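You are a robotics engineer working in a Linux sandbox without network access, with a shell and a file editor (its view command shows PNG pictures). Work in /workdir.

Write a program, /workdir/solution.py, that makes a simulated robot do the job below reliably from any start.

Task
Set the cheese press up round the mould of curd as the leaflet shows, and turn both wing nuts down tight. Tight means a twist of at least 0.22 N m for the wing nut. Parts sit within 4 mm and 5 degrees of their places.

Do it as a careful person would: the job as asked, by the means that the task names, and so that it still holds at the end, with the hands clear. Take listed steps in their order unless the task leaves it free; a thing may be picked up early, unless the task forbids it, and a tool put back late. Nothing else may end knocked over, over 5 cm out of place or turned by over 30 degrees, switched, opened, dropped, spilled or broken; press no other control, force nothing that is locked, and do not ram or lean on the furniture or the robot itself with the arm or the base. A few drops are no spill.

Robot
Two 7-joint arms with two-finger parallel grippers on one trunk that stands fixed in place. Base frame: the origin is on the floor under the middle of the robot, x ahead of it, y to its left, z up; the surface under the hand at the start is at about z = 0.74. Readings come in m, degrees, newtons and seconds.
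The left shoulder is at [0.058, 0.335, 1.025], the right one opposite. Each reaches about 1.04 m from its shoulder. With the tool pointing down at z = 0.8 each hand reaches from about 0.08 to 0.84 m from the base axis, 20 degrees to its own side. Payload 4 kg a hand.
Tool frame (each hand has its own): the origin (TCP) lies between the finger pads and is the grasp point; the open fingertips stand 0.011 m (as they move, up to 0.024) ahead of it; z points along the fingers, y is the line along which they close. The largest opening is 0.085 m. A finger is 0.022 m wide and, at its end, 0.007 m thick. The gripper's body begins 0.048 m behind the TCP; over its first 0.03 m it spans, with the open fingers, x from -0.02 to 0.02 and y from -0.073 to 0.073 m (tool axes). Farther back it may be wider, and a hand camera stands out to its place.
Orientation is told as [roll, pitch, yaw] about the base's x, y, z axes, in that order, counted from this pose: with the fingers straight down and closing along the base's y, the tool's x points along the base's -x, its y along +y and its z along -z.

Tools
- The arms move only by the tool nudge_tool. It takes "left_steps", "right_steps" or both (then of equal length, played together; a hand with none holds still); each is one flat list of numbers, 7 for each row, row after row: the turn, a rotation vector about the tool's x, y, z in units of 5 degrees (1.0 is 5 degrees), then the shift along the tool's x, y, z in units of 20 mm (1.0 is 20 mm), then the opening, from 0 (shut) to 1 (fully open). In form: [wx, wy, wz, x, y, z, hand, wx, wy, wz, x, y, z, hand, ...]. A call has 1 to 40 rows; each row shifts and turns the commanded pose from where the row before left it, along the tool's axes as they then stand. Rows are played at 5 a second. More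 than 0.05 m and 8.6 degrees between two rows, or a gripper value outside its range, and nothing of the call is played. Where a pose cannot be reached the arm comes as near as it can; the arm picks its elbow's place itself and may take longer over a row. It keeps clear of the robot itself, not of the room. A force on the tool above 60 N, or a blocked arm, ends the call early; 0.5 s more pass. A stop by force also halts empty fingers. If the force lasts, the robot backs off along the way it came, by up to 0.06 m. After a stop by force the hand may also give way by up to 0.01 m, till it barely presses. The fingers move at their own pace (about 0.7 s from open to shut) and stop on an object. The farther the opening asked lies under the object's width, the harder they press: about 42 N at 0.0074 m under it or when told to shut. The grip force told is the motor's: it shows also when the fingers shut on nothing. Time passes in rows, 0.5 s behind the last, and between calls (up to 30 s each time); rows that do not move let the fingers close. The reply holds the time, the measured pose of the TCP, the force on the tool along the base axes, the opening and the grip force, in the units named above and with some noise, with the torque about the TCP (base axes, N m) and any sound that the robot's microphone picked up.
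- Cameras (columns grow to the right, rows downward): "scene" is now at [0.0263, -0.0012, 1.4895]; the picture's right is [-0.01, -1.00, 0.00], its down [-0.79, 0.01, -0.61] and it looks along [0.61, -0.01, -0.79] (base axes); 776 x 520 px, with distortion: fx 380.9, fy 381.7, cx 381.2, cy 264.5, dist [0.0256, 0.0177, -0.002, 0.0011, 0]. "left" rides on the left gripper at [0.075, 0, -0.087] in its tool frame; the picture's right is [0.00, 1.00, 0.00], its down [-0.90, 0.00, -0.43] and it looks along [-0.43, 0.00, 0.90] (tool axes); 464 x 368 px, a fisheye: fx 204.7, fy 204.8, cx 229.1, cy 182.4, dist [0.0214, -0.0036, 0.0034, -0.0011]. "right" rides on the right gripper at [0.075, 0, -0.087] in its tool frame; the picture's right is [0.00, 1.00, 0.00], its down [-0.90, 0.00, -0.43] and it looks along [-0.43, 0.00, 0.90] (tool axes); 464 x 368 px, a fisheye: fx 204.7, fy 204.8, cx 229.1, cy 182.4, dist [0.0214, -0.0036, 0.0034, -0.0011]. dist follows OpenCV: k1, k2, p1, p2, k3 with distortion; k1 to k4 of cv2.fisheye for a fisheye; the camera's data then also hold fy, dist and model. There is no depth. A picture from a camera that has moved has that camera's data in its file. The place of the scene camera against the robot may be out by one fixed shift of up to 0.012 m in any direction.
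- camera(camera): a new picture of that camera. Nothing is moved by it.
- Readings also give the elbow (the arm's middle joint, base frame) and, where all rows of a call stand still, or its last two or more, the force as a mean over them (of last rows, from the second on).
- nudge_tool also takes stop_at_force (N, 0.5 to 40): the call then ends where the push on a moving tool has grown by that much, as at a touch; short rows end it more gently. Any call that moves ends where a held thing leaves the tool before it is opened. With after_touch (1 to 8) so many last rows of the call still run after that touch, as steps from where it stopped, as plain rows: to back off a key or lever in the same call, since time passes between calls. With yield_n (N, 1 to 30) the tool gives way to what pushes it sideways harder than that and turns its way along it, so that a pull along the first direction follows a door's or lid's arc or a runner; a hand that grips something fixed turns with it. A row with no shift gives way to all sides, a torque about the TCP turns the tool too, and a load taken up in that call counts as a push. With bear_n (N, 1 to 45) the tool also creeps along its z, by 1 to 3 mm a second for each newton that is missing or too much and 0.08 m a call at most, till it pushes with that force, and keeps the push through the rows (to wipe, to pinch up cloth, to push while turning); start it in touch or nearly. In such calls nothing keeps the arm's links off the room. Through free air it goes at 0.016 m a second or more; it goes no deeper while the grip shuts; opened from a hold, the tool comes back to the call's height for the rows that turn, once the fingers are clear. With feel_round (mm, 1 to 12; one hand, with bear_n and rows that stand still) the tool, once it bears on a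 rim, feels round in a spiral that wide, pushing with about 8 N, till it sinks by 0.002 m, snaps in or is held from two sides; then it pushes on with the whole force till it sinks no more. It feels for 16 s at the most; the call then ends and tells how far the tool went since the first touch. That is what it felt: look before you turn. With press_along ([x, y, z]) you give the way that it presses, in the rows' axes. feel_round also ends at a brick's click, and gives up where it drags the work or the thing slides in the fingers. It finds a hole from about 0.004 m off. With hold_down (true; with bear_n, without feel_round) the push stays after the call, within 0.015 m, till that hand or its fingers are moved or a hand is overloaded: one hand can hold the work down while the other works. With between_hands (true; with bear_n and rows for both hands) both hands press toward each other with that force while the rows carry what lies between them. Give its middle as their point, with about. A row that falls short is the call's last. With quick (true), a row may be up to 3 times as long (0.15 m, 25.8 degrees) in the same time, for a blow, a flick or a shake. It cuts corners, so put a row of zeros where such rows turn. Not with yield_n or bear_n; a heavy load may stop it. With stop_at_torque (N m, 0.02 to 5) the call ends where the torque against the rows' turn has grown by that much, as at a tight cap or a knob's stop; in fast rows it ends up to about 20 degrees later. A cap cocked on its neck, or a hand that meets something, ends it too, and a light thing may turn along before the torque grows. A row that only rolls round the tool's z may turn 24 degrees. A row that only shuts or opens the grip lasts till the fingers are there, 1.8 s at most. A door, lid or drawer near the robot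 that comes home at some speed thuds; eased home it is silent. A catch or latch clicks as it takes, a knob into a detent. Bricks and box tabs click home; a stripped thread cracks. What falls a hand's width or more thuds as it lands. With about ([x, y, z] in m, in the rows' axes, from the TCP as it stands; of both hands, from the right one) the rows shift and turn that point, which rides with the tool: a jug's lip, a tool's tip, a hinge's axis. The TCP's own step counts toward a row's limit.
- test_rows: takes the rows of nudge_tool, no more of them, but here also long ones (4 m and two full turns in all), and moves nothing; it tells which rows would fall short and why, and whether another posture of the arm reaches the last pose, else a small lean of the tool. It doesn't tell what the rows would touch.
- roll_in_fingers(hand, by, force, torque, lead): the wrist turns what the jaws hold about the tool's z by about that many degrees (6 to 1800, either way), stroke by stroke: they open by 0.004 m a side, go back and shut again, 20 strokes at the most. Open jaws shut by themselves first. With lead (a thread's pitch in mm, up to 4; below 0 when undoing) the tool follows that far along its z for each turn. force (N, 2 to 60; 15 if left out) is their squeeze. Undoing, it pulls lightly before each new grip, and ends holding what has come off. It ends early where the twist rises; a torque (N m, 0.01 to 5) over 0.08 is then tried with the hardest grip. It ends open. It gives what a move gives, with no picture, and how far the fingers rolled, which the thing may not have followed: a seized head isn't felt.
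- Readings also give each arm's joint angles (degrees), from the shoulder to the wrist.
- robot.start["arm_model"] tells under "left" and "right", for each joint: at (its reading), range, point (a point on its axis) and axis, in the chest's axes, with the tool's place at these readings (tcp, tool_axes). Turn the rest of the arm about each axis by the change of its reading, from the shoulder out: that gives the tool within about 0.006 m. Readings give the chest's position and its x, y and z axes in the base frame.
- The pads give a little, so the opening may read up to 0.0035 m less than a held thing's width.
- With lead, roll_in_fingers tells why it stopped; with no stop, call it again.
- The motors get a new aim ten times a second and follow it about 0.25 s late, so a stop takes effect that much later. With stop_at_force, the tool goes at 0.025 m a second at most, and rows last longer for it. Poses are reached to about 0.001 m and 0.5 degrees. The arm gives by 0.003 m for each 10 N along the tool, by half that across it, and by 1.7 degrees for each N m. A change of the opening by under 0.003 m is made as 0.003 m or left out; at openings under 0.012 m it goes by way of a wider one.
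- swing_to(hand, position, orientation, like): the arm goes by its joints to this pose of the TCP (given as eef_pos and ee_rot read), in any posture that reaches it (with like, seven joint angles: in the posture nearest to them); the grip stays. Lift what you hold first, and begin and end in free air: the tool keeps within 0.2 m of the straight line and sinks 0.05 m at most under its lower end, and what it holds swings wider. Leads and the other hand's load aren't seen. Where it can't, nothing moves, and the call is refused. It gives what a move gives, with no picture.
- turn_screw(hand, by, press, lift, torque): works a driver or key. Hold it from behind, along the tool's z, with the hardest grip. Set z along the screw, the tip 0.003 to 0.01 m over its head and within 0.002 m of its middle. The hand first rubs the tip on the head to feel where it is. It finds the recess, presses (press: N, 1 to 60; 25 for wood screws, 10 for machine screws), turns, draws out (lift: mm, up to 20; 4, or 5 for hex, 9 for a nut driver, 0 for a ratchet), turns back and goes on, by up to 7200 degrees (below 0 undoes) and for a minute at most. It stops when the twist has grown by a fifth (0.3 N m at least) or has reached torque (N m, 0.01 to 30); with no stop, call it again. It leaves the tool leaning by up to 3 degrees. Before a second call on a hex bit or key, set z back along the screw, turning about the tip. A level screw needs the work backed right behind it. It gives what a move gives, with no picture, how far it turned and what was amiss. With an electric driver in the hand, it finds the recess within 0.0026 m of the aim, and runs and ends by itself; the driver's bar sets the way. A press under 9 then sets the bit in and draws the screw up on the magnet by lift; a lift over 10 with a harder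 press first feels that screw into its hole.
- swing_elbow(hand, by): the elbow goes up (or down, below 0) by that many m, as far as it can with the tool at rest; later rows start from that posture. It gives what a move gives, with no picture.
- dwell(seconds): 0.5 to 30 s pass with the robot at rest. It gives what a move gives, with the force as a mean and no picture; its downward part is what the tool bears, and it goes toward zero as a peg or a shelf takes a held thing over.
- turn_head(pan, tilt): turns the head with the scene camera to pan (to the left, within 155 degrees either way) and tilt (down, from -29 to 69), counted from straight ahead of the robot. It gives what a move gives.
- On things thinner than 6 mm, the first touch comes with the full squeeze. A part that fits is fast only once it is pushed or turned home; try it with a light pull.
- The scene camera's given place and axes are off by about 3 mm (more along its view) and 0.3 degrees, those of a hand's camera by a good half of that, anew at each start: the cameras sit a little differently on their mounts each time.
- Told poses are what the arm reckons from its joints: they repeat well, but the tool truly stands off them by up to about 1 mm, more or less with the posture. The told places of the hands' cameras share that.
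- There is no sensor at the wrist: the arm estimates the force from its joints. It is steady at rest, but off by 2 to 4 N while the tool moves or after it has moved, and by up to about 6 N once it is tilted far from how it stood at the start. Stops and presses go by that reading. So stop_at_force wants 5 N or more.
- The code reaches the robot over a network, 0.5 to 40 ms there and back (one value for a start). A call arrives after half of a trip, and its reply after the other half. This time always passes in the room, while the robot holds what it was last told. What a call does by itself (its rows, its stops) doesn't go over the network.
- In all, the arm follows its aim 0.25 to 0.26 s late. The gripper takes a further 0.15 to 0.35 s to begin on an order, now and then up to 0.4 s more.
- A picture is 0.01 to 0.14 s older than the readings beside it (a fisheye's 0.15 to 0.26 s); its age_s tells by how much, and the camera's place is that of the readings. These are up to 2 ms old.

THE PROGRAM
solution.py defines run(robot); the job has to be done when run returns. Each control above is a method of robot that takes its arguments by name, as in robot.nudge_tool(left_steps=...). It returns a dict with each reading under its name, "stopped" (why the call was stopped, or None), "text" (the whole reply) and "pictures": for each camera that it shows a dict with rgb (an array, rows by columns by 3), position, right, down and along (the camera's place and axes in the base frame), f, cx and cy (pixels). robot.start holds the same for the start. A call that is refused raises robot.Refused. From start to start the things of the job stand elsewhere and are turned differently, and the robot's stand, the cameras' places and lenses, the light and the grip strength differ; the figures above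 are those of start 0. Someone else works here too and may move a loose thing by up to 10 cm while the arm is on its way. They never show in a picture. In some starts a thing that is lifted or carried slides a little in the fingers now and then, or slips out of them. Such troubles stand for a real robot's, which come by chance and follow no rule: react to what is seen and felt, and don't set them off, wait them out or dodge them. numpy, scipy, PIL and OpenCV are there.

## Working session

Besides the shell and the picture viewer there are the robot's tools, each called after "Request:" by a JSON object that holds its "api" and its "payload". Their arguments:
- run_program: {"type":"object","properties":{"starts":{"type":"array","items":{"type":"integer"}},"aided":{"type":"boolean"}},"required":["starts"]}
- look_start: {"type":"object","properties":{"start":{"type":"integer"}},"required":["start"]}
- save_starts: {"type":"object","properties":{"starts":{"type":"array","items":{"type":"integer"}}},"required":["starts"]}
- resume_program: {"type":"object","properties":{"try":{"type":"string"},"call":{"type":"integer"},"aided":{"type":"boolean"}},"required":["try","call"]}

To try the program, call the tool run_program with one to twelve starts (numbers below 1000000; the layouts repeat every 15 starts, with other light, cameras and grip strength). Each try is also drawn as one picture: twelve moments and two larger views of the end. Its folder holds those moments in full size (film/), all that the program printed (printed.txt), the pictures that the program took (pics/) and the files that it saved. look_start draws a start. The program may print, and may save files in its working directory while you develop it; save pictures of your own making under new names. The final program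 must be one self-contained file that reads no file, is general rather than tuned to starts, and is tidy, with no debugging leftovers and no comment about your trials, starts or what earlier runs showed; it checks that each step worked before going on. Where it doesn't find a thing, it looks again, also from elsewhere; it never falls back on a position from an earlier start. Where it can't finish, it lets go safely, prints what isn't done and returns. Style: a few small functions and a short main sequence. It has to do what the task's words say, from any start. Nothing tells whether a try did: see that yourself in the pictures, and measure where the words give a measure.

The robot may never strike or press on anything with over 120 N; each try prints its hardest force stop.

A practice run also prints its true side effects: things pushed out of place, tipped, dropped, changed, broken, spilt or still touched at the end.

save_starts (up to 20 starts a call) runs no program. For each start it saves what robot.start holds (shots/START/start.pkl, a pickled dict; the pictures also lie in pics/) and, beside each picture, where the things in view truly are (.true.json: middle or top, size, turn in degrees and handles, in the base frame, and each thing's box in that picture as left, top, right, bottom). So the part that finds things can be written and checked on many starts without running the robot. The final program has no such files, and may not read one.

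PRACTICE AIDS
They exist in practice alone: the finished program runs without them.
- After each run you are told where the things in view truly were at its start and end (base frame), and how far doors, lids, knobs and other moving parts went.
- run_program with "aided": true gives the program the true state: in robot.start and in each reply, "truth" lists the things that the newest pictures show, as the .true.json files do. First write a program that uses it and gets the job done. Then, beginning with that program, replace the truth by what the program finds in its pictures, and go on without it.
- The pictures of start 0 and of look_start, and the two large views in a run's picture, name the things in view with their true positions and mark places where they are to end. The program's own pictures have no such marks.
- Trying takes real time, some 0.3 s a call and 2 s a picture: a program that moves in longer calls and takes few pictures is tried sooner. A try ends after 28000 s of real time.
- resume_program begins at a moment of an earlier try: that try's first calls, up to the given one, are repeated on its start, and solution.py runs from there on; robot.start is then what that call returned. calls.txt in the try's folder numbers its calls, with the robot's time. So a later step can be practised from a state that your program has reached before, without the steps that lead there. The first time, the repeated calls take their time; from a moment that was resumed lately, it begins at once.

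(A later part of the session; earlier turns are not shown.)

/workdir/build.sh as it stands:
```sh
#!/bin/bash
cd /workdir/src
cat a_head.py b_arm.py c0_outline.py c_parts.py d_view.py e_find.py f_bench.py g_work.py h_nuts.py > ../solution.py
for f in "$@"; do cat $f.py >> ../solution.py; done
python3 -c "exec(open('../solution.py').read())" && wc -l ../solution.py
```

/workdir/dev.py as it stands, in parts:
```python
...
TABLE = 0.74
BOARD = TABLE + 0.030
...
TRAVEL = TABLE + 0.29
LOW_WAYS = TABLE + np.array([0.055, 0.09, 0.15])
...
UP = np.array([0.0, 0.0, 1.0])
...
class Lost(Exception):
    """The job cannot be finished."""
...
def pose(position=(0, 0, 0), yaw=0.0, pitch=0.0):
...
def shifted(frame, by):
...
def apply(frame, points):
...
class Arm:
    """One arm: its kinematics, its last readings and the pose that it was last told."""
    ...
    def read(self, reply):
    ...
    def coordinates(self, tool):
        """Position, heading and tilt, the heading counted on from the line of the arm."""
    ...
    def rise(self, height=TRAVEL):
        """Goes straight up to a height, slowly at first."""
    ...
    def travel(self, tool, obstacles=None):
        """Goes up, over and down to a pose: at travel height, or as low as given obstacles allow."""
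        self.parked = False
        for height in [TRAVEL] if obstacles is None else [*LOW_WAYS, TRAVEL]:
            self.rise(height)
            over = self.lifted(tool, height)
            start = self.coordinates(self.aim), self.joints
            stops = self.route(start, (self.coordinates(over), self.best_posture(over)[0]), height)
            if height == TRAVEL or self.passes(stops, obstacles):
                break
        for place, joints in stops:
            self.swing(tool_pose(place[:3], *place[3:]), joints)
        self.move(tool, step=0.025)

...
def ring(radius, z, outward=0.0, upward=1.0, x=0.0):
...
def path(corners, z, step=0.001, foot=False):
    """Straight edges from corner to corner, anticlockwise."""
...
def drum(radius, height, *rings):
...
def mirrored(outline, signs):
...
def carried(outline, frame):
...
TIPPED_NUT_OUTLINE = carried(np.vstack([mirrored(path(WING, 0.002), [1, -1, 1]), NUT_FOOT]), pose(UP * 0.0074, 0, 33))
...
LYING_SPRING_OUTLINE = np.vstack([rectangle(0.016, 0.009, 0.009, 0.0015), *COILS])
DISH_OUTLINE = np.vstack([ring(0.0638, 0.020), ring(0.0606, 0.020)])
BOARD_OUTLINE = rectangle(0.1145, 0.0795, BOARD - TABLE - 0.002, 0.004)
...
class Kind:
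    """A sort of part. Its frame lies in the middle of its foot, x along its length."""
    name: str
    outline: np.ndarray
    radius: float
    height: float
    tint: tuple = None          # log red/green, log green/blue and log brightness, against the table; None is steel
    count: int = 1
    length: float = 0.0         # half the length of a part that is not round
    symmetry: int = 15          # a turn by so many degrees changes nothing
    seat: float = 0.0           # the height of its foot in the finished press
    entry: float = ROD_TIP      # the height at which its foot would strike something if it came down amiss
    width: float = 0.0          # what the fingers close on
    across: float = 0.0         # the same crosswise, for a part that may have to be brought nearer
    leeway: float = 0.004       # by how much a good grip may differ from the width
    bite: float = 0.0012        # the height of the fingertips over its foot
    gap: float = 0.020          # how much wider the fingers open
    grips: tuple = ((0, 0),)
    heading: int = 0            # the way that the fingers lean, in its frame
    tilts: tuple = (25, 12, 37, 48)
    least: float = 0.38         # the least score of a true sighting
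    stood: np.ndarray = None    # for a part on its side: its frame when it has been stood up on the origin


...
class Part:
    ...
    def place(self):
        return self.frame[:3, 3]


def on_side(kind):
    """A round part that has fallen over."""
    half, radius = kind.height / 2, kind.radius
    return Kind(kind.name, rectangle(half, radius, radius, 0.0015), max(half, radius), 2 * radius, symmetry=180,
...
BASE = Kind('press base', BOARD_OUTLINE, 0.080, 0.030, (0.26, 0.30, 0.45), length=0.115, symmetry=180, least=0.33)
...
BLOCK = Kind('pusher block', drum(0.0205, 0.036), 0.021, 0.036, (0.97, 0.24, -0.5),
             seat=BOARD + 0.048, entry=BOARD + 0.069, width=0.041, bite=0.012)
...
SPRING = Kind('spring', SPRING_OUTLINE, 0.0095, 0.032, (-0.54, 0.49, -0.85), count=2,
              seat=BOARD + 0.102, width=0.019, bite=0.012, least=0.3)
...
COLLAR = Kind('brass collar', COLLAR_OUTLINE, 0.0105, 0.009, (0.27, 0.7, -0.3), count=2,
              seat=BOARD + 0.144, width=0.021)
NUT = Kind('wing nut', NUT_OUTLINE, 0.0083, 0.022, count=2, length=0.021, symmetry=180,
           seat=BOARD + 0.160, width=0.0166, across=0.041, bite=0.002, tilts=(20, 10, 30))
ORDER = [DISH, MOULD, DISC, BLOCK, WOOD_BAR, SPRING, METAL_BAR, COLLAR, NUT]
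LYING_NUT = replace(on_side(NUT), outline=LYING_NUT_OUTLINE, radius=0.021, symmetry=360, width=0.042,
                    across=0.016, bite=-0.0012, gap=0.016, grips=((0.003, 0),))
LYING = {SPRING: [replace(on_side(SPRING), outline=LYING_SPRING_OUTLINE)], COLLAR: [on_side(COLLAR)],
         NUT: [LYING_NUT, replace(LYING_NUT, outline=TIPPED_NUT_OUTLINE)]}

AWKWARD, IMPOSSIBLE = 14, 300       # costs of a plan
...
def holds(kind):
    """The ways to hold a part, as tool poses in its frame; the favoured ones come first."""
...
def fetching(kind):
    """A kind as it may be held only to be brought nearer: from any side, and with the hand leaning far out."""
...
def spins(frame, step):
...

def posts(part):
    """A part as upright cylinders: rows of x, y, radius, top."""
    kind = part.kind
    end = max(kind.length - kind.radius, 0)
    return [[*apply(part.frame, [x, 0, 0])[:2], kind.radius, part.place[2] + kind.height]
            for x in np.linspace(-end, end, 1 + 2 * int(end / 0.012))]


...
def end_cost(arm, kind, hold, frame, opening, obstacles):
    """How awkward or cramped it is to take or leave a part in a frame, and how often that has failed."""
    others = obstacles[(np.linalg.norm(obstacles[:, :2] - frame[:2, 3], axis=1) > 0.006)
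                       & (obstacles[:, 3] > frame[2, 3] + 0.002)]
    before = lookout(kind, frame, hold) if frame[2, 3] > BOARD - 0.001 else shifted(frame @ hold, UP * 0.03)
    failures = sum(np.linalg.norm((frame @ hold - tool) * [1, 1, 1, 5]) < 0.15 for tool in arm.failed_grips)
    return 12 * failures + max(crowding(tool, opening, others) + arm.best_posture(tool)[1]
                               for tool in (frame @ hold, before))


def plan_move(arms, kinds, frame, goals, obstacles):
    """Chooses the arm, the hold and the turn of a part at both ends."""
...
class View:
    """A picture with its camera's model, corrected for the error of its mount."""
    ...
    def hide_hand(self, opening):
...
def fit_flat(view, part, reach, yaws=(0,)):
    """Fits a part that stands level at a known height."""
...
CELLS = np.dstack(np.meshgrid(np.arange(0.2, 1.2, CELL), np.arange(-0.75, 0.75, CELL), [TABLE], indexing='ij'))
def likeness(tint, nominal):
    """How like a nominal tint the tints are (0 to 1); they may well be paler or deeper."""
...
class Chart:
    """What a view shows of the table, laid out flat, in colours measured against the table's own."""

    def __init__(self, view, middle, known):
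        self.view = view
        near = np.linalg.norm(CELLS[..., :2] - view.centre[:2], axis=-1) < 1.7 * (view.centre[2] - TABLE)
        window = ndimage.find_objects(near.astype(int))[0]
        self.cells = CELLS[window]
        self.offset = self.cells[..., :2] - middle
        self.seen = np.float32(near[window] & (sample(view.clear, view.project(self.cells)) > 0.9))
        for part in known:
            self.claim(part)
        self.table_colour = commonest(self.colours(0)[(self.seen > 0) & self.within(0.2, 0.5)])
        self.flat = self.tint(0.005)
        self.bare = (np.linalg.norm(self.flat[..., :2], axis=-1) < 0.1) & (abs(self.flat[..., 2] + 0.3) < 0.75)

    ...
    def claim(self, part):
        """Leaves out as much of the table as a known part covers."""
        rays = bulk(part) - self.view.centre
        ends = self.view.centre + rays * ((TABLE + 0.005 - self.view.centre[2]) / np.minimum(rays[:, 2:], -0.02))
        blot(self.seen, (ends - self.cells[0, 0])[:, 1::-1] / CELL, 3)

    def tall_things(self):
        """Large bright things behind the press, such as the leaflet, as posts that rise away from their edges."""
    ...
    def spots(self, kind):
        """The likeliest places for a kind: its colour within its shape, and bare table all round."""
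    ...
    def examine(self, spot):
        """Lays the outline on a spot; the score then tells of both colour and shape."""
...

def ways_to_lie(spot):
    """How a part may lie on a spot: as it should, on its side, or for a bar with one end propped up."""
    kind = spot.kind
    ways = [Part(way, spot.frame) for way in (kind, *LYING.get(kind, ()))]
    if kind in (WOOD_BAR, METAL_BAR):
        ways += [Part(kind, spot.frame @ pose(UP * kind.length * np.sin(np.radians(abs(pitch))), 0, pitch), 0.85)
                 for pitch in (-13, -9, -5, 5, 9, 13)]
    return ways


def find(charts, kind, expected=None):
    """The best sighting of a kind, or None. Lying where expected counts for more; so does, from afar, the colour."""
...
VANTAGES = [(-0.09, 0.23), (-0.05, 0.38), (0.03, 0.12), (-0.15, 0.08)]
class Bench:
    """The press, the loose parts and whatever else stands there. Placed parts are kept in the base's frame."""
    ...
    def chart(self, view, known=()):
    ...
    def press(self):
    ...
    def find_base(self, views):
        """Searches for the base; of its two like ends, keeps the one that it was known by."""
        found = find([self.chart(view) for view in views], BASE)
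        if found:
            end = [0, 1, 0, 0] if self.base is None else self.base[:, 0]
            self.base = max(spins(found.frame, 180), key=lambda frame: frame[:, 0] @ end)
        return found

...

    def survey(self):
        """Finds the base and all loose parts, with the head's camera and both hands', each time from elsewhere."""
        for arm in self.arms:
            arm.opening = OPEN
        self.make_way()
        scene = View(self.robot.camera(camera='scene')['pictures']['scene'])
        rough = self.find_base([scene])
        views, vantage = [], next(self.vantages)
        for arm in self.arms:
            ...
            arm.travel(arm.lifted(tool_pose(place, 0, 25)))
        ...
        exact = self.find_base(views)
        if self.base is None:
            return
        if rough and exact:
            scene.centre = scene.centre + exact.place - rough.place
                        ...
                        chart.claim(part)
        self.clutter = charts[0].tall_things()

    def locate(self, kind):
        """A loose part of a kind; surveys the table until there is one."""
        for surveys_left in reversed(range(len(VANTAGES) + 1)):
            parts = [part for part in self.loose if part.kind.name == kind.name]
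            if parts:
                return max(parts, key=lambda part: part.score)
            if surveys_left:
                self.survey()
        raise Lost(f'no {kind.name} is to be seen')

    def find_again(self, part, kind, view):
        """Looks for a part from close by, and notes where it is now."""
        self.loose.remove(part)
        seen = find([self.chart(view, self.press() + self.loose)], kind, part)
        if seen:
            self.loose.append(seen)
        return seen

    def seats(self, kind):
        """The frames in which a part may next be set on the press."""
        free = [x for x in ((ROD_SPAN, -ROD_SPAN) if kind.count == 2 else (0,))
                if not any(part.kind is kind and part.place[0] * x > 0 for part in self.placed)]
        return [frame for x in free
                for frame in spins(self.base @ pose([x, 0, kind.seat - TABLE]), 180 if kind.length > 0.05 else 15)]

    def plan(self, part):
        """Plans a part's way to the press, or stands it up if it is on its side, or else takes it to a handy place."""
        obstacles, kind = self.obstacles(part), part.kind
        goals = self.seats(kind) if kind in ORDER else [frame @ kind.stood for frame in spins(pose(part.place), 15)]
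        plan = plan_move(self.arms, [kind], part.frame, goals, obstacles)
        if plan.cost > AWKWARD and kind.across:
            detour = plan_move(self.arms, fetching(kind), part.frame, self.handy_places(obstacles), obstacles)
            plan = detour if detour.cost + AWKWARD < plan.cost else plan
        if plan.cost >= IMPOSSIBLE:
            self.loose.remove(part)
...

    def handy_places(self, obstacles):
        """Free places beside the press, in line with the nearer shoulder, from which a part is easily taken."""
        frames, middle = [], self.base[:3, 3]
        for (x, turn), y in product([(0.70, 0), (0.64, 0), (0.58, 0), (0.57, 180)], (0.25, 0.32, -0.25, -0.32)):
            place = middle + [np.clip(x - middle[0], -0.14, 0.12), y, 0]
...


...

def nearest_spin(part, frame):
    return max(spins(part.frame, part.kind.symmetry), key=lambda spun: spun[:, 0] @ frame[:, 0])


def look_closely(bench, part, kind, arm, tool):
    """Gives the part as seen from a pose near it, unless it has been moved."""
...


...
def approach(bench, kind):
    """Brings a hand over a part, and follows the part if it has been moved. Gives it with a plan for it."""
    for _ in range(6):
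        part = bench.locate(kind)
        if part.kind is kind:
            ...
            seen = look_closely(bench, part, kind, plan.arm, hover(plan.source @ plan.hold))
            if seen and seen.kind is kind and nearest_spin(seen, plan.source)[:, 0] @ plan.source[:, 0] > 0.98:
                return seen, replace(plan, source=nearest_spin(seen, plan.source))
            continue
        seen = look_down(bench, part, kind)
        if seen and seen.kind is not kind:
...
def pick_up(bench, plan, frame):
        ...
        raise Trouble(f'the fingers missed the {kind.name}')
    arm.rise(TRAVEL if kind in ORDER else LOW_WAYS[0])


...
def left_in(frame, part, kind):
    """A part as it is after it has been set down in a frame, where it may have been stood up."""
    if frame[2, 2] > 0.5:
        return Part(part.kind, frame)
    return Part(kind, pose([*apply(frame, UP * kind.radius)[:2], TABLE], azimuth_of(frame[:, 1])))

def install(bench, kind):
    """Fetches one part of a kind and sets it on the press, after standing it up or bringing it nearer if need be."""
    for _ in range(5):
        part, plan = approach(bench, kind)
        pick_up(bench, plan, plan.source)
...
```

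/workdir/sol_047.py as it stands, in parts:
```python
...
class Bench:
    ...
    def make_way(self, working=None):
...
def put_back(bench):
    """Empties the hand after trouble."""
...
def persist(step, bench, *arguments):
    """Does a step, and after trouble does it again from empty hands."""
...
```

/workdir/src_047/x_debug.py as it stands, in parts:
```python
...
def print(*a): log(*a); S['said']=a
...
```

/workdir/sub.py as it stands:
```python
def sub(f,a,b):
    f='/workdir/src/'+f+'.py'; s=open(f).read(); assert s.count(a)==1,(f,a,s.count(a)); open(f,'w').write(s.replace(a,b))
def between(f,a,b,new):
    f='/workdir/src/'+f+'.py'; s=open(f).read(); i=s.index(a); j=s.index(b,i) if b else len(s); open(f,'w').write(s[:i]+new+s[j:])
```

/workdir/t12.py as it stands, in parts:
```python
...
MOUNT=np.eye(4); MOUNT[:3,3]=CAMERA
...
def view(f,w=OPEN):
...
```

```bash
cd /workdir && python3 - <<'E'
from sub import *
sub('c0_outline',"""DISH_OUTLINE = ""","""BLOCK_RIMS = np.vstack([ring(0.0205, z, 1, 0) for z in (-0.018, 0.018)])
LYING_BLOCK_OUTLINE = np.vstack([carried(BLOCK_RIMS, pose(UP * 0.0205, 0, 90)),
                                 mirrored(path([(0.018, 0.0205), (-0.018, 0.0205)], 0.0205, 0.002), [1, -1, 1])])
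DISH_OUTLINE = """)
sub('c_parts',"""LYING = {SPRING: [replace(on_side(SPRING), outline=LYING_SPRING_OUTLINE)], COLLAR: [on_side(COLLAR)],
         NUT: [LYING_NUT, replace(LYING_NUT, outline=TIPPED_NUT_OUTLINE)]}
""","""LYING_BLOCK = replace(on_side(BLOCK), outline=LYING_BLOCK_OUTLINE, symmetry=360, bite=0.009)
UPTURNED_BLOCK = replace(LYING_BLOCK, outline=drum(0.0205, 0.036, ring(0.0112, 0.036)), height=0.036, symmetry=15,
                         across=0.041, stood=pose(UP * 0.0205, 0, -90) @ pose(-UP * 0.018))
LYING = {BLOCK: [LYING_BLOCK, UPTURNED_BLOCK], SPRING: [replace(on_side(SPRING), outline=LYING_SPRING_OUTLINE)],
         COLLAR: [on_side(COLLAR)], NUT: [LYING_NUT, replace(LYING_NUT, outline=TIPPED_NUT_OUTLINE)]}
""")
E
cat > dev.sh <<'E'
#!/bin/bash
cd /workdir; ./build.sh "$@" && cp solution.py dev.py && cp sol_047.py solution.py
E
chmod +x dev.sh; ./dev.sh; python3 t13.py
```

```text
1368 ../solution.py
[0.61  0.001 0.74 ]
174_right 1.0 [(0.63, array([ 0.784, -0.085]), 0), (0.31, array([ 0.786, -0.085]), 21), (0.37, array([ 0.784, -0.085]), 0)]
302_right 0.64 [(0.64, array([ 0.854, -0.088]), 0), (0.28, array([ 0.855, -0.088]), 50), (0.69, array([ 0.854, -0.088]), 0)]
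0.009 0.32; 0.0093 0.38; 0.0096 0.45; 0.0099 0.52; 0.0102 0.59; 0.0105 0.65; 0.0108 0.7; 0.0111 0.74; 0.0114 0.76; 0.0117 0.78; 0.012 0.78; 0.0123 0.77; 0.0126 0.74; 0.0129 0.69; 
410_right 0.64 [(0.64, array([ 0.854, -0.088]), 0), (0.31, array([ 0.853, -0.087]), 88), (0.68, array([ 0.854, -0.089]), 0)]
937_right 0.95 [(0.34, array([ 0.907, -0.066]), 0), (0.59, array([ 0.908, -0.067]), 14), (0.23, array([ 0.91 , -0.066]), 0)]
288_left 0.72 [(0.53, array([ 0.855, -0.091]), 0), (0.52, array([ 0.846, -0.076]), 121), (0.62, array([ 0.854, -0.09 ]), 0)]
294_right 0.7 [(0.66, array([ 0.853, -0.09 ]), 0), (0.49, array([ 0.851, -0.093]), 53), (0.72, array([ 0.852, -0.09 ]), 0)]
284_scene 0.67 [(0.5, array([ 0.866, -0.094]), 0), (0.42, array([ 0.866, -0.093]), 179), (0.61, array([ 0.864, -0.094]), 0)]
921_left 0.91 [(0.39, array([ 0.912, -0.062]), 0), (0.54, array([ 0.908, -0.067]), 15), (0.3, array([ 0.912, -0.066]), 0)]
929_right 0.92 [(0.45, array([ 0.911, -0.065]), 0), (0.61, array([ 0.908, -0.065]), 15), (0.33, array([ 0.912, -0.067]), 0)]
```

```bash
cd /workdir && python3 - <<'E'
from sub import *
sub('c_parts',"ring(0.0112, 0.036)","ring(0.0118, 0.036)")
sub('c_parts',"""    stood: np.ndarray = None    # for a part on its side: its frame when it has been stood up on the origin
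""","""    stood: np.ndarray = None    # for a part that has fallen over: its frame after a quarter turn, on the origin
""")
sub('c_parts',"""        return self.frame[:3, 3]
""","""        return self.frame[:3, 3]

    @property
    def on_board(self):
        return self.place[2] > BOARD - 0.001
""")
sub('e_find','''    """What a view shows of the table, laid out flat, in colours measured against the table's own."""

''','''    """What a view shows of the table, laid out flat, in colours measured against the table's own."""
    floor = TABLE

''')
sub('e_find',"self.cells = CELLS[window]\n","self.cells = CELLS[window] + UP * (self.floor - TABLE)\n")
sub('e_find',"""        ends = self.view.centre + rays * ((TABLE + 0.005 - self.view.centre[2]) / np.minimum(rays[:, 2:], -0.02))
""","""        ends = self.view.centre + rays * ((self.floor + 0.005 - self.view.centre[2]) / np.minimum(rays[:, 2:], -0.02))
""")
sub('e_find','''def ways_to_lie(spot):
    """How a part may lie on a spot: as it should, on its side, or for a bar with one end propped up."""
    kind = spot.kind
    ways = [Part(way, spot.frame) for way in (kind, *LYING.get(kind, ()))]
''','''class BoardChart(Chart):
    """The same for the base's board, where a small part may land if it slips."""
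    floor = BOARD

    def __init__(self, view, base, known):
        super().__init__(view, base[:2, 3], [part for part in known if part.kind is not BASE])
        self.seen *= (abs(apply(np.linalg.inv(base), self.cells)[..., :2]) < [0.125, 0.09]).all(-1)
        self.bare |= likeness(self.flat, BASE.tint) > 0.3


def ways_to_lie(spot):
    """How a part may lie on a spot: as it should, fallen over, or for a bar with one end propped up."""
    kind = spot.kind
    # An upturned block fits the plain outline too, so the outline with the hole is favoured.
    ways = [Part(way, spot.frame, 1.2 if way is UPTURNED_BLOCK else 1.0) for way in (kind, *LYING.get(kind, ()))]
''')
E
./dev.sh
cat > t14.py <<'E'
import sys,os,pickle; job=sys.argv[1:]; sys.argv=['','none','dev.py']
exec(open('t12.py').read())
import __main__
K={k.name:k for k in ORDER}
def load(f):
    d=pickle.load(open(f,'rb')); v=View(d['pic'],d['tool'],d['mount']); v.hide_hand(d['w'])
    b=Bench.__new__(Bench); b.base=d['base']; b.placed=[Part(K[n],fr) for n,fr in d['placed']]; b.loose=[]
    return d,v,b
if job[0]=='close':
    for f in sorted(glob.glob('runs/03[289]_*/v*_block_look_closely.pkl')+glob.glob('runs/029_*/v*_block_look_closely.pkl')):
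        d,v,b=load(f); c=b.chart(v,b.press())
        for s in c.spots(BLOCK)[:1]:
            out=[]
            for k in (BLOCK,LYING_BLOCK,UPTURNED_BLOCK):
                yaws=np.arange(0,max(k.symmetry-15,1),10)
                fr,m=fit_flat(v,Part(k,s.frame),0.009+k.height/5,yaws); out.append(round(float(m),2))
            print(f[9:17],round(float(s.score),2),out,round(max(out[1],1.2*out[2])/out[0],2),end=' | ')
if job[0]=='board':
    F=sorted(glob.glob('runs/03[289]_*/v*_survey.pkl')+glob.glob('runs/029_*/v*_survey.pkl')+glob.glob('runs/03[89]_*/v*_inspect.pkl'))[int(job[1])::2]
    n=0
    for f in F:
        d,v,b=load(f)
        if not b.placed: continue
        if 'inspect' in f: b.placed.append(Part(K[d['kind']],np.linalg.inv(b.base)@d['goal']))
        n+=1; c=BoardChart(v,b.base,b.press())
        for k in (BLOCK,SPRING,COLLAR,NUT):
            for s in c.spots(k):
                p=c.examine(s)
                if p.score>k.least-0.15: print(f[5:],k.name,round(float(s.score),2),round(float(p.score),2),apply(np.linalg.inv(b.base),p.place)[:2],len(b.placed),flush=True)
    print(n)
E
python3 t14.py close
```

```text
1384 ../solution.py
start55/ 1.0 [0.6, 0.29, 0.36] 0.72 | start56/ 0.93 [0.61, 0.3, 0.36] 0.71 | start57/ 1.0 [0.59, 0.3, 0.35] 0.71 | start58/ 1.0 [0.64, 0.32, 0.38] 0.71 | start59/ 1.0 [0.62, 0.29, 0.36] 0.7 | start60/ 1.0 [0.62, 0.32, 0.36] 0.7 | start63/ 1.0 [0.61, 0.29, 0.36] 0.71 | start65/ 0.98 [0.62, 0.29, 0.36] 0.7 | start66/ 1.0 [0.59, 0.3, 0.34] 0.69 | start67/ 0.95 [0.57, 0.27, 0.37] 0.78 | start69/ 0.97 [0.56, 0.26, 0.33] 0.71 | start80/ 0.98 [0.61, 0.32, 0.36] 0.71 | 
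```

```bash
cd /workdir && (timeout 500 python3 t14.py board 0 > o0.txt 2>&1 & timeout 500 python3 t14.py board 1 > o1.txt 2>&1; wait); wc -l o0.txt o1.txt; cat o0.txt o1.txt | grep -v "wing nut" | head -40; cat o0.txt o1.txt | grep "wing nut" | awk '{print $5, $0}' | sort -rn | head -20
```

```text
  5 o0.txt
  9 o1.txt
 14 total
032_start58/v009_mould_survey.pkl brass collar 0.29 0.28 [0.052 0.039] 1
032_start59/v041_collar_survey.pkl brass collar 0.31 0.25 [ 0.065 -0.048] 9
032_start65/v009_mould_survey.pkl brass collar 0.29 0.23 [0.059 0.047] 1
032_start65/v046_collar_survey.pkl brass collar 0.29 0.25 [0.045 0.052] 9
11
032_start59/v042_collar_survey.pkl brass collar 0.4 0.28 [-0.124 -0.052] 9
032_start59/v056_nut_survey.pkl brass collar 0.46 0.31 [-0.019 -0.087] 11
032_start59/v056_nut_survey.pkl brass collar 0.41 0.31 [-0.124 -0.05 ] 11
032_start59/v060_nut_survey.pkl brass collar 0.42 0.3 [-0.016 -0.087] 11
032_start59/v060_nut_survey.pkl brass collar 0.4 0.25 [-0.127 -0.052] 11
032_start65/v047_collar_survey.pkl brass collar 0.25 0.28 [-0.073  0.01 ] 9
11
0.33 032_start65/v010_mould_survey.pkl wing nut 0.44 0.33 [0.126 0.076] 1
0.26 032_start65/v047_collar_survey.pkl wing nut 0.42 0.26 [0.118 0.074] 9
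```

```bash
cd /workdir && python3 - <<'E'
from sub import *
sub('e_find','"""The same for the base\'s board, where a small part may land if it slips."""','"""The same for the base\'s board, where a part may land if it slips."""')
sub('f_bench','''    def survey(self):
        """Finds the base and all loose parts, with the head's camera and both hands', each time from elsewhere."""
''','''    def survey(self):
        """Finds the base and all loose parts with all three cameras, each time from elsewhere. Gives the views."""
''')
sub('f_bench',"""        if self.base is None:
            return
""","""        if self.base is None:
            return []
""")
between('f_bench',"        self.clutter = charts[0].tall_things()\n","    def seats(",'''        self.clutter = charts[0].tall_things()
        return [scene, *views]

    def known(self, kind):
        return [part for part in self.loose if part.kind.name == kind.name]

    def locate(self, kind):
        """A loose part of a kind. Surveys the table until there is one, and in the end searches the board."""
        views = [view for _ in VANTAGES if not self.known(kind) for view in self.survey()]
        if not self.known(kind):
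            part = find([BoardChart(view, self.base, self.press()) for view in views], kind)
            if not part:
                raise Lost(f'no {kind.name} is to be seen')
            self.loose.append(part)
        return max(self.known(kind), key=lambda part: part.score)

    def find_again(self, part, kind, view):
        """Looks for a part from close by, and notes where it is now. A block's ends look alike: they are kept."""
        self.loose.remove(part)
        known = self.press() + self.loose
        seen = find([BoardChart(view, self.base, known) if part.on_board else self.chart(view, known)], kind, part)
        if seen and seen.kind is LYING_BLOCK:
            seen.frame = nearest_spin(seen.frame, 180, part.frame)
        if seen:
            self.loose.append(seen)
        return seen

''')
sub('f_bench','''            end = [0, 1, 0, 0] if self.base is None else self.base[:, 0]
            self.base = max(spins(found.frame, 180), key=lambda frame: frame[:, 0] @ end)
''','''            self.base = nearest_spin(found.frame, 180, pose(yaw=90) if self.base is None else self.base)
''')
sub('c_parts','''def posts(part):''','''def nearest_spin(frame, step, other):
    return max(spins(frame, step), key=lambda spun: spun[:, 0] @ other[:, 0])


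def posts(part):''')
between('g_work',"def nearest_spin(","def look_closely(","")
sub('g_work',"""            if seen and seen.kind is kind and nearest_spin(seen, plan.source)[:, 0] @ plan.source[:, 0] > 0.98:
                return seen, replace(plan, source=nearest_spin(seen, plan.source))
            continue
""","""            if seen and seen.kind is kind:
                source = nearest_spin(seen.frame, kind.symmetry, plan.source)
                if source[:, 0] @ plan.source[:, 0] > 0.98:
                    return seen, replace(plan, source=source)
            continue
""")
sub('f_bench','''        """Plans a part's way to the press, or stands it up if it is on its side, or else takes it to a handy place."""
        obstacles, kind = self.obstacles(part), part.kind
        goals = self.seats(kind) if kind in ORDER else [frame @ kind.stood for frame in spins(pose(part.place), 15)]
''','''        """Plans a part's way to the press, or turns it up if it has fallen over, or else takes it to a handy place."""
        obstacles, kind = self.obstacles(part), part.kind
        on_the_spot = [] if part.on_board else spins(pose(part.place), 15)
        goals = self.seats(kind) if kind in ORDER else [frame @ kind.stood for frame in on_the_spot]
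''')
sub('g_work',"    arm.rise(TRAVEL if kind in ORDER else LOW_WAYS[0])\n","    arm.rise(TRAVEL if kind in ORDER else tool[2, 3] + 0.04)\n")
sub('b_arm',"""        for height in [TRAVEL] if obstacles is None else [*LOW_WAYS, TRAVEL]:
""","""        for height in [TRAVEL] if obstacles is None else [*LOW_WAYS[LOW_WAYS > self.aim[2, 3] - 0.03], TRAVEL]:
""")
sub('g_work','''    """A part as it is after it has been set down in a frame, where it may have been stood up."""
    if frame[2, 2] > 0.5:
        return Part(part.kind, frame)
''','''    """A part as it is after it has been set down in a frame, where it may have had a quarter turn."""
    if frame[2, 2] > 0.5:
        return Part(part.kind, frame)
    if part.kind is UPTURNED_BLOCK:
        return Part(LYING_BLOCK, frame @ np.linalg.inv(part.kind.stood))
''')
sub('g_work',"""    for _ in range(5):
        part, plan = approach""","""    for _ in range(6):
        part, plan = approach""")
E
./dev.sh; grep -n "nearest_spin\|LOW_WAYS" dev.py; awk 'length>120' dev.py
sed -n 145,170p runs/047_start140/calls.txt; sed -n 268,284p runs/047_start150/calls.txt; sed -n 895,917p runs/047_start150/calls.txt; ls runs/047_start140
```

```text
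1395 ../solution.py
19:LOW_WAYS = TABLE + np.array([0.055, 0.09, 0.15])
223:        for height in [TRAVEL] if obstacles is None else [*LOW_WAYS[LOW_WAYS > self.aim[2, 3] - 0.03], TRAVEL]:
501:def nearest_spin(frame, step, other):
954:            self.base = nearest_spin(found.frame, 180, pose(yaw=90) if self.base is None else self.base)
1017:            seen.frame = nearest_spin(seen.frame, 180, part.frame)
1080:                source = nearest_spin(seen.frame, kind.symmetry, plan.source)
145 266.6 s nudge_tool
146 268.9 s swing_to
147 272.1 s swing_to
148 272.8 s nudge_tool
149 274.0 s dwell
150 274.0 s camera
151 276.1 s swing_to
152 279.6 s swing_to
153 280.3 s nudge_tool
154 298.9 s camera
155 302.9 s swing_to
156 305.5 s swing_to
157 306.3 s nudge_tool
158 307.4 s dwell
159 307.5 s camera
160 310.1 s swing_to
161 313.0 s swing_to
162 313.8 s nudge_tool
163 316.6 s swing_to
164 319.3 s swing_to
165 320.1 s nudge_tool
166 321.2 s dwell
167 321.2 s camera
168 324.0 s swing_to
169 326.8 s swing_to
170 327.6 s nudge_tool
268 441.7 s nudge_tool
269 443.0 s nudge_tool
270 444.1 s nudge_tool
271 445.9 s nudge_tool
272 448.8 s swing_to
273 449.5 s nudge_tool
274 450.6 s dwell
275 450.7 s camera
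276 453.3 s nudge_tool
277 454.5 s dwell
278 454.5 s camera
279 455.4 s nudge_tool
280 456.1 s nudge_tool
281 456.9 s nudge_tool
282 457.6 s nudge_tool
283 458.3 s nudge_tool
284 459.9 s nudge_tool
895 1405.9 s camera
896 1406.9 s nudge_tool
897 1407.6 s nudge_tool
898 1408.4 s nudge_tool
899 1410.3 s nudge_tool
900 1411.6 s nudge_tool
901 1413.6 s nudge_tool
902 1414.7 s nudge_tool
903 1416.6 s nudge_tool
904 1417.4 s swing_to
905 1418.8 s nudge_tool
906 1420.0 s dwell
907 1420.0 s camera
908 1422.7 s nudge_tool
909 1423.8 s dwell
910 1423.9 s camera
911 1424.8 s nudge_tool
912 1425.5 s nudge_tool
913 1426.4 s nudge_tool
914 1427.1 s nudge_tool
915 1427.8 s nudge_tool
916 1429.6 s nudge_tool
917 1430.9 s nudge_tool
calls.txt
film
film.png
pics
printed.txt
solution.py
```

```bash
cd /workdir && sed -n 118,145p runs/047_start140/calls.txt | tr '\n' ';'; cat > src/x_blk.py <<'E'

def mount_error_of(p,t): return np.array(MOUNT[p])
class Rb:
    def __init__(s,r): s.r=r; s.start=dict(r.start); s.start['pictures']={'left':'left','right':'right'}
    def __getattr__(s,k): return getattr(s.r,k)
def set_up(robot,n=3):
    bench=Bench(Rb(robot)); S['bench']=bench; S['kind']='block'
    for k in ORDER[:n]: bench.placed.append(Part(k,pose([0,0,k.seat-TABLE])))
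    return bench
def run(robot):
    bench=set_up(robot)
    try: persist(install,bench,BLOCK)
    except Lost as e: log('LOST',e)
    put_back(bench); bench.make_way()
E
python3 t12.py mount sol_047.py runs/047_start150 > src/x_m150.py; python3 t12.py mount sol_047.py runs/047_start140 > src/x_m140.py; ./build.sh x_lib x_debug x_m150 x_blk
```

```text
118 220.2 s swing_to;119 220.9 s nudge_tool;120 224.2 s swing_to;121 226.7 s swing_to;122 228.8 s nudge_tool;123 230.0 s dwell;124 230.0 s camera;125 231.6 s nudge_tool;126 235.7 s nudge_tool;127 237.7 s nudge_tool;128 238.8 s nudge_tool;129 240.6 s nudge_tool;130 242.1 s swing_to;131 242.8 s nudge_tool;132 243.6 s nudge_tool;133 244.9 s nudge_tool;134 247.2 s swing_to;135 250.4 s swing_to;136 251.7 s nudge_tool;137 251.8 s camera;138 256.2 s swing_to;139 258.3 s swing_to;140 259.1 s nudge_tool;141 260.2 s dwell;142 260.2 s camera;143 262.4 s swing_to;144 265.8 s swing_to;145 266.6 s nudge_tool;1523 ../solution.py
```

Request:
{"api": "resume_program", "payload": {"try": "047_start150", "call": 154, "aided": true}}

```text
start 150: the program ran to its end; ended at 520 s after 138 calls; force stops 0; side effects: none; picture: runs/048_start150/film.png
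truly, at the start (base frame, m): whey dish middle [0.64, 0.204, 0.75], turned 88.0 degrees; cheese mould middle [0.749, -0.221, 0.77], turned -160.0 degrees; yellow pressing disc middle [0.461, 0.346, 0.755], turned -84.0 degrees; red pusher block middle [0.783, -0.086, 0.758], turned 134.0 degrees; wooden pressing bar middle [0.432, 0.169, 0.749], turned -89.0 degrees; metal top bar middle [0.478, -0.106, 0.745], turned -92.0 degrees; spring middle [0.747, 0.24, 0.756], turned 60.0 degrees; brass collar middle [0.636, 0.324, 0.744], turned -44.0 degrees; spring middle [0.768, -0.434, 0.756], turned 33.0 degrees; brass collar middle [0.544, -0.189, 0.744], turned -26.0 degrees; wing nut middle [0.733, 0.324, 0.748], turned -125.0 degrees; wing nut middle [0.586, -0.414, 0.748], turned 43.0 degrees; cheese press base middle [0.61, 0.0, 0.838], turned -90.0 degrees
truly, at the end (base frame, m): whey dish middle [0.61, 0.001, 0.78], turned -75.0 degrees; cheese mould middle [0.61, 0.0, 0.804], turned -67.0 degrees; yellow pressing disc middle [0.61, -0.001, 0.823], turned -170.0 degrees; red pusher block middle [0.61, -0.001, 0.836], turned 16.0 degrees; wooden pressing bar middle [0.432, 0.169, 0.749], turned -89.0 degrees; metal top bar middle [0.478, -0.106, 0.745], turned -92.0 degrees; spring middle [0.747, 0.24, 0.756], turned 60.0 degrees; brass collar middle [0.636, 0.324, 0.744], turned -44.0 degrees; spring middle [0.768, -0.434, 0.756], turned 33.0 degrees; brass collar middle [0.544, -0.189, 0.744], turned -26.0 degrees; wing nut middle [0.733, 0.324, 0.748], turned -125.0 degrees; wing nut middle [0.586, -0.414, 0.748], turned 43.0 degrees
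```

```bash
cd /workdir && grep -v "find \(wooden\|metal\|spring\|brass\|wing\|press\)" runs/048_start150/log.txt | cut -c1-170; ./build.sh x_lib x_debug x_m140 x_blk
```

```text
297    v2 find pusher block lying 0.73 [ 0.853 -0.088] 
322    v3 find pusher block lying 0.83 [ 0.853 -0.088] err [0.4 1.3 0. ] truetilt 180
322 plan pusher block right cost 0 from [ 0.85 -0.1 ] h 60 tilt 52 to [ 0.85 -0.1 ] h -120 tilt -38
340    lower pick_up short 0.5 F [1.8 1.3 2.1] w 0.0611 xy [848.6 -96.3]
346    low way 0.061 stops 9 True
368    lower set_down short 0.4 F [1.3 1.1 0.5] w 0.0403 xy [ 846.7 -100.2]
383    v4 find pusher block lying 0.73 [ 0.853 -0.088] err [-0.5  1.   1. ] truetilt 90
383 plan pusher block right cost 8 from [ 0.85 -0.09] h 60 tilt 35 to [ 0.56 -0.32] h 2 tilt 35
400    lower pick_up short 0.3 F [0.1 1.5 1.6] w 0.0657 xy [849.6 -93.4]
404    low way 0.064 stops 5 True
417    lower set_down short 1.6 F [-1.3  2.   5.3] w 0.0403 xy [ 563.7 -320.1]
431    v5 find pusher block lying 0.73 [ 0.57  -0.319] err [1.  0.8 1. ] truetilt 90
431 plan pusher block right cost 4 from [ 0.58 -0.32] h 3 tilt -30 to [ 0.57 -0.31] h -75 tilt 60
447    lower pick_up short 0.1 F [0.5 0.4 1.8] w 0.0607 xy [ 575.3 -318.7]
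453    low way 0.055 stops 5 True
470    lower set_down short 1.3 F [-1.1 -0.4  4.5] w 0.0403 xy [ 566.5 -306.9]
474 plan pusher block right cost 0 from [ 0.57 -0.32] h -75 tilt 25 to [0.61 0.  ] h 0 tilt 25
482    v6 find pusher block  0.75 [ 0.57 -0.32] err [ 0.2 -0.2  0. ] truetilt 0
487    lower pick_up short 1.6 F [ 0.   0.8 -0.1] w 0.0617 xy [ 568.9 -316.4]
497    v7 held pusher block m 0.68 vis 0.86 moved [-1.1  0.2 -5.5] tilt 0.4 err [ 1.   0.4 -0. ] truetilt 1
497    v7 sight_base press base m 0.76 vis 0.59 moved [ 1.4 -0.9  0. ] tilt 0.0 err [ 1.4 -0.8  0. ] truetilt 0 yaw 0.3
501    v8 held pusher block m 0.62 vis 0.86 moved [-1.  -0.1 -5.2] tilt 0.2 err [1.1 0.2 0.5] truetilt 0
501    v8 sight_base press base m 0.78 vis 0.69 moved [-0.6  0.5  0. ] tilt 0.0 err [ 0.9 -0.3  0. ] truetilt 0 yaw 0.3
508    lower work_in short -0.3 F [-0.1  1.1  2.6] w 0.0403 xy [608.7  -0.4]
514    v9 inspect pusher block m 0.60 vis 1.00 moved [0.2 0.4 0. ] tilt 0.0 err [1.  1.1 0. ] truetilt 0
514    v9 sight_base press base m 0.77 vis 1.00 moved [-0.1 -0.2  0. ] tilt 0.0 err [ 0.8 -0.5  0. ] truetilt 0 yaw -0.0
514 PLACED pusher block [ 0.6 -0.2 78. ]
1523 ../solution.py
```

Request:
{"api": "resume_program", "payload": {"try": "047_start140", "call": 130, "aided": true}}

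```text
start 140: the program ran to its end; ended at 2192 s after 805 calls; force stops 0; side effects: none; picture: runs/049_start140/film.png
truly, at the start (base frame, m): whey dish middle [0.773, 0.215, 0.75], turned -82.0 degrees; cheese mould middle [0.78, -0.393, 0.77], turned 16.0 degrees; yellow pressing disc middle [0.627, 0.149, 0.755], turned -81.0 degrees; red pusher block middle [0.638, -0.278, 0.758], turned 158.0 degrees; wooden pressing bar middle [0.514, 0.222, 0.749], turned 87.0 degrees; metal top bar middle [0.544, -0.342, 0.745], turned 108.0 degrees; spring middle [0.639, 0.311, 0.756], turned -144.0 degrees; brass collar middle [0.634, 0.254, 0.744], turned 64.0 degrees; spring middle [0.761, -0.3, 0.756], turned 29.0 degrees; brass collar middle [0.606, -0.492, 0.744], turned -48.0 degrees; wing nut middle [0.845, 0.02, 0.748], turned -70.0 degrees; wing nut middle [0.645, -0.379, 0.748], turned 79.0 degrees; cheese press base middle [0.71, -0.05, 0.838], turned -90.0 degrees
truly, at the end (base frame, m): whey dish middle [0.709, -0.049, 0.78], turned -175.0 degrees; cheese mould middle [0.709, -0.05, 0.804], turned 104.0 degrees; yellow pressing disc middle [0.71, -0.05, 0.823], turned -126.0 degrees; red pusher block middle [0.664, -0.147, 0.788], turned 152.0 degrees; wooden pressing bar middle [0.514, 0.222, 0.749], turned 87.0 degrees; metal top bar middle [0.544, -0.342, 0.745], turned 108.0 degrees; spring middle [0.639, 0.311, 0.756], turned -144.0 degrees; brass collar middle [0.634, 0.254, 0.744], turned 64.0 degrees; spring middle [0.761, -0.3, 0.756], turned 29.0 degrees; brass collar middle [0.606, -0.492, 0.744], turned -48.0 degrees; wing nut middle [0.845, 0.02, 0.748], turned -70.0 degrees; wing nut middle [0.645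, -0.379, 0.748], turned 79.0 degrees
```

```bash
cd /workdir && grep -v "find \(wooden\|metal\|spring\|brass\|wing\|press\)" runs/049_start140/log.txt | cut -c1-170 | head -50
```

```text
242 SOUND heard: thud
242 STOP stopped (right hand): the held thing left the tool; the comm [0.3598, 0.4201, 1.0301]
242 SOUND heard: thud
242 STOP stopped (right hand): the held thing left the tool; the comm [0.641, -0.2614, 1.0269]
279    v2 find pusher block None
320    v4 find pusher block None
359    v6 find pusher block None
398    v8 find pusher block None
398    v8 find pusher block lying 0.56 [ 0.664 -0.146] 
423    v9 find pusher block lying 0.70 [ 0.664 -0.146] err [0.1 0.6 0. ] truetilt 180
423 Trying again: the pusher block is out of reach.
463    v11 find pusher block None
503    v13 find pusher block None
543    v15 find pusher block None
584    v17 find pusher block None
584    v17 find pusher block lying 0.55 [ 0.664 -0.147] 
611    v18 find pusher block lying 0.72 [ 0.665 -0.146] err [0.6 0.9 0. ] truetilt 180
611 Trying again: the pusher block is out of reach.
652    v20 find pusher block None
694    v22 find pusher block None
735    v24 find pusher block None
776    v26 find pusher block None
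776    v26 find pusher block lying 0.56 [ 0.663 -0.147] 
803    v27 find pusher block lying 0.71 [ 0.664 -0.146] err [0.4 0.9 0. ] truetilt 180
803 Trying again: the pusher block is out of reach.
844    v29 find pusher block None
885    v31 find pusher block None
926    v33 find pusher block None
967    v35 find pusher block None
967    v35 find pusher block lying 0.55 [ 0.663 -0.146] 
993    v36 find pusher block lying 0.73 [ 0.664 -0.146] err [0.3 0.9 0. ] truetilt 180
993 Trying again: the pusher block is out of reach.
1034    v38 find pusher block None
1075    v40 find pusher block None
1116    v42 find pusher block None
1157    v44 find pusher block None
1157    v44 find pusher block lying 0.56 [ 0.664 -0.147] 
1185    v45 find pusher block lying 0.72 [ 0.664 -0.146] err [0.5 0.9 0. ] truetilt 180
1185 Trying again: the pusher block is out of reach.
1225    v47 find pusher block None
1267    v49 find pusher block None
1309    v51 find pusher block None
1351    v53 find pusher block None
1351    v53 find pusher block lying 0.54 [ 0.664 -0.147] 
1379    v54 find pusher block lying 0.73 [ 0.665 -0.146] err [0.5 1.  0. ] truetilt 180
1379 Trying again: the pusher block is out of reach.
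1419    v56 find pusher block None
1463    v58 find pusher block None
1505    v60 find pusher block None
1547    v62 find pusher block None
```

```bash
cd /workdir && ./dev.sh; ls runs/049_start140/v009*; cat > t15.py <<'E'
import sys,os,pickle; job=sys.argv[1:]; sys.argv=['','none','dev.py']
exec(open('t12.py').read())
K={k.name:k for k in ORDER}
d=pickle.load(open(glob.glob('runs/049_start140/v009*')[0],'rb'))
b=Bench.__new__(Bench); b.base=d['base']; b.placed=[Part(K[n],fr) for n,fr in d['placed']]; b.clutter=np.zeros((0,4))
b.loose=[Part(LYING[K[n]][-1] if l else K[n],fr) for n,l,fr in d['loose']]
def arm(n):
    a=Arm.__new__(Arm); a.name=n; a.side=1 if n=='left' else -1; a.shoulder=np.array([0.058,0.335*a.side,1.025]); a.failed_grips=[]; return a
b.arms=[arm('left'),arm('right')]
part=[p for p in b.loose if p.kind.name=='pusher block'][0]; print(part.place,[(p.kind.name,p.place[:2]) for p in b.loose])
ob=b.obstacles(part); H=b.handy_places(ob); print('handy',[h[:2,3] for h in H])
for a in b.arms:
  for kind in fetching(part.kind)[:2]:
    for hold,l in holds(kind):
        take=[end_cost(a,kind,hold,e,kind.width+kind.gap,ob) for e in spins(part.frame,15)]
        put=[end_cost(a,kind,hold,e,kind.width+.008,ob) for e in H]
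        print(a.name,kind.heading,round(min(take)),np.round(put))
E
python3 t15.py
```

```text
1395 ../solution.py
runs/049_start140/v009_block_look_closely.pkl
[ 0.664 -0.146  0.77 ] [('wooden bar', array([0.512, 0.223])), ('spring', array([ 0.763, -0.305])), ('spring', array([0.639, 0.312])), ('metal bar', array([ 0.543, -0.346])), ('brass collar', array([0.632, 0.255])), ('brass collar', array([ 0.607, -0.498])), ('wing nut', array([ 0.643, -0.376])), ('wing nut', array([0.845, 0.021])), ('pusher block', array([ 0.664, -0.146]))]
handy [array([0.7  , 0.201])]
left 0 1259880 [29140.]
left 0 1005313 [83543.]
left 0 760325 [159181.]
left 0 1716364 [13.]
left 0 537587 [249514.]
left 90 1330585 [0.]
left 90 1064433 [0.]
left 90 808773 [0.]
left 90 1819363 [0.]
left 90 576694 [3.]
right 0 918833 [257984.]
right 0 717290 [351021.]
right 0 522517 [454284.]
right 0 1273081 [83773.]
right 0 346583 [564405.]
right 90 962557 [309598.]
right 90 753524 [431347.]
right 90 551984 [565443.]
right 90 1343728 [82919.]
right 90 369991 [705200.]
```

```bash
cd /workdir && python3 - <<'E'
from sub import *
sub('c_parts',"if frame[2, 3] > BOARD - 0.001 else shifted(","if abs(frame[2, 3] - kind.seat) < 0.001 else shifted(")
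sub('f_bench',"""        if plan.cost > AWKWARD and kind.across:
            detour = plan_move(self.arms, fetching(kind), part.frame, self.handy_places(obstacles), obstacles)
            plan = detour if detour.cost + AWKWARD < plan.cost else plan
""","""        for asides in ((0.25, 0.32, -0.25, -0.32), (0.19, 0.40, -0.19, -0.40)):
            if plan.cost > AWKWARD and kind.across:
                places = self.handy_places(asides, obstacles)
                detour = plan_move(self.arms, fetching(kind), part.frame, places, obstacles)
                plan = detour if detour.cost + AWKWARD < plan.cost else plan
""")
sub('f_bench',"def handy_places(self, obstacles):","def handy_places(self, asides, obstacles):")
sub('f_bench',"(0.57, 180)], (0.25, 0.32, -0.25, -0.32)):","(0.57, 180)], asides):")
E
./dev.sh; sed -i 's/b.handy_places(ob)/b.handy_places((0.19,.4,-.19,-.4),ob)/' t15.py; cat >> t15.py <<'E'
import time; t=time.time(); p=b.plan(part); a=p.arm; print(time.time()-t,p.cost,a.name,a.coordinates(p.source@p.hold),a.coordinates(p.goal@p.hold))
for k in (UPTURNED_BLOCK,LYING_BLOCK):
    q=Part(k,p.goal); b.loose[-1]=q; r=b.plan(q); a=r.arm; print(r.cost,a.name,a.coordinates(r.source@r.hold),a.coordinates(r.goal@r.hold))
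E
python3 t15.py; grep -n "inv(self.base)\|inv(bench.base)\|plan.goal = " dev.py
```

```text
1397 ../solution.py
[ 0.664 -0.146  0.77 ] [('wooden bar', array([0.512, 0.223])), ('spring', array([ 0.763, -0.305])), ('spring', array([0.639, 0.312])), ('metal bar', array([ 0.543, -0.346])), ('brass collar', array([0.632, 0.255])), ('brass collar', array([ 0.607, -0.498])), ('wing nut', array([ 0.643, -0.376])), ('wing nut', array([0.845, 0.021])), ('pusher block', array([ 0.664, -0.146]))]
handy [array([0.7  , 0.141]), array([0.7  , 0.351]), array([ 0.7  , -0.239]), array([ 0.7  , -0.449]), array([0.64 , 0.141]), array([ 0.64 , -0.239])]
left 0 26 [ 43173.  18641. 332025. 983206.   4262. 204576.]
left 0 1 [ 106406.   64909.  438699. 1184895.   33578.  285098.]
left 0 1 [ 190219.  133008.  555099. 1391498.   85938.  375996.]
left 0 20763 [    14.     12. 124111. 535288.     10.  59239.]
left 0 1 [ 287921.  216537.  677421. 1596191.  155225.  474424.]
left 90 30 [     0.      0.   9796. 271128.      0.     12.]
left 90 4 [     0.     50.    343. 203508.      0.      8.]
left 90 3 [     2.    329.    243. 157262.      1.      7.]
left 90 20143 [     0.      0. 123096. 533492.      0.  58502.]
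left 90 2 [    18.    531.    274. 129372.      1.      7.]
right 0 5 [166988. 622504.  23636.  25993.  74179.     67.]
right 0 0 [241323. 775508.  73999.  78139. 122159.  15348.]
right 0 2 [326491. 936164. 145895. 151686. 181042.  54640.]
right 0 25 [ 38830. 298718.     12.     12.   6284.      9.]
right 0 4 [ 419715. 1099172.  232853.  240133.  249105.  112063.]
right 90 5 [220391. 626976.    114.      0. 132627.      0.]
right 90 0 [326732. 783305.    197.      0. 221148.      1.]
right 90 2 [446825. 948617.    236.      0. 325541.      1.]
right 90 30 [ 38225. 297275.      0.      0.   6031.      0.]
right 90 4 [ 574218. 1115603.     268.       4.  439394.       2.]
0.9356794357299805 3.879144676613675 left [ 0.658 -0.148  0.804 15.    35.   ] [  0.694   0.202   0.774 -11.815  35.   ]
1.1471993439138415 left [ 0.695  0.191  0.772 63.185 52.   ] [   0.69     0.191    0.771 -135.     -38.   ]
4.107187366700847 left [   0.695    0.202    0.774 -191.815  -30.   ] [ 0.694  0.189  0.763 60.    60.   ]
1143:    plan.goal = bench.sight_base(view) @ plan.goal
1192:    plan.goal = bench.sight_base(view.without([Part(kind, frame)])) @ plan.goal
1214:            return bench.placed.append(Part(plan.kind, np.linalg.inv(bench.base) @ frame))
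```

```bash
cd /workdir && echo "LIMIT=900" >> src/x_m140.py; ./build.sh x_lib x_debug x_m140 x_blk
```

```text
1526 ../solution.py
```

Request:
{"api": "resume_program", "payload": {"try": "047_start140", "call": 130, "aided": true}}

```text
start 140: the simulator could not run this start; take another
```

```bash
cd /workdir && cp sol_047.py solution.py; grep -v "find \(wooden\|metal\|spring\|brass\|wing\|press\)" runs/050_start140/log.txt | cut -c1-170 | head -60
```

```text
grep: runs/050_start140/log.txt: No such file or directory
```

```bash
cd /workdir && ./build.sh x_lib x_debug x_m140 x_blk; ls runs | tail -3; df -h /workdir /tmp | cat
```

```text
1526 ../solution.py
047_start153
048_start150
049_start140
Filesystem      Size  Used Avail Use% Mounted on
/dev/vda        252G  6.9G   75G   9% /
/dev/vda        252G  6.9G   75G   9% /
```

Request:
{"api": "resume_program", "payload": {"try": "047_start140", "call": 136, "aided": true}}

```text
start 140: the program ran to its end; ended at 907 s after 298 calls; force stops 0; side effects: none; picture: runs/051_start140/film.png
truly, at the start (base frame, m): whey dish middle [0.773, 0.215, 0.75], turned -82.0 degrees; cheese mould middle [0.78, -0.393, 0.77], turned 16.0 degrees; yellow pressing disc middle [0.627, 0.149, 0.755], turned -81.0 degrees; red pusher block middle [0.638, -0.278, 0.758], turned 158.0 degrees; wooden pressing bar middle [0.514, 0.222, 0.749], turned 87.0 degrees; metal top bar middle [0.544, -0.342, 0.745], turned 108.0 degrees; spring middle [0.639, 0.311, 0.756], turned -144.0 degrees; brass collar middle [0.634, 0.254, 0.744], turned 64.0 degrees; spring middle [0.761, -0.3, 0.756], turned 29.0 degrees; brass collar middle [0.606, -0.492, 0.744], turned -48.0 degrees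; wing nut middle [0.845, 0.02, 0.748], turned -70.0 degrees; wing nut middle [0.645, -0.379, 0.748], turned 79.0 degrees; cheese press base middle [0.71, -0.05, 0.838], turned -90.0 degrees
truly, at the end (base frame, m): whey dish middle [0.709, -0.049, 0.78], turned -175.0 degrees; cheese mould middle [0.709, -0.05, 0.804], turned 104.0 degrees; yellow pressing disc middle [0.71, -0.05, 0.823], turned -126.0 degrees; red pusher block middle [0.701, 0.201, 0.761], turned 78.0 degrees; wooden pressing bar middle [0.514, 0.222, 0.749], turned 87.0 degrees; metal top bar middle [0.544, -0.342, 0.745], turned 108.0 degrees; spring middle [0.639, 0.311, 0.756], turned -144.0 degrees; brass collar middle [0.634, 0.254, 0.744], turned 64.0 degrees; spring middle [0.761, -0.3, 0.756], turned 29.0 degrees; brass collar middle [0.606, -0.492, 0.744], turned -48.0 degrees; wing nut middle [0.845, 0.02, 0.748], turned -70.0 degrees; wing nut middle [0.645, -0.379, 0.748], turned 79.0 degrees
```

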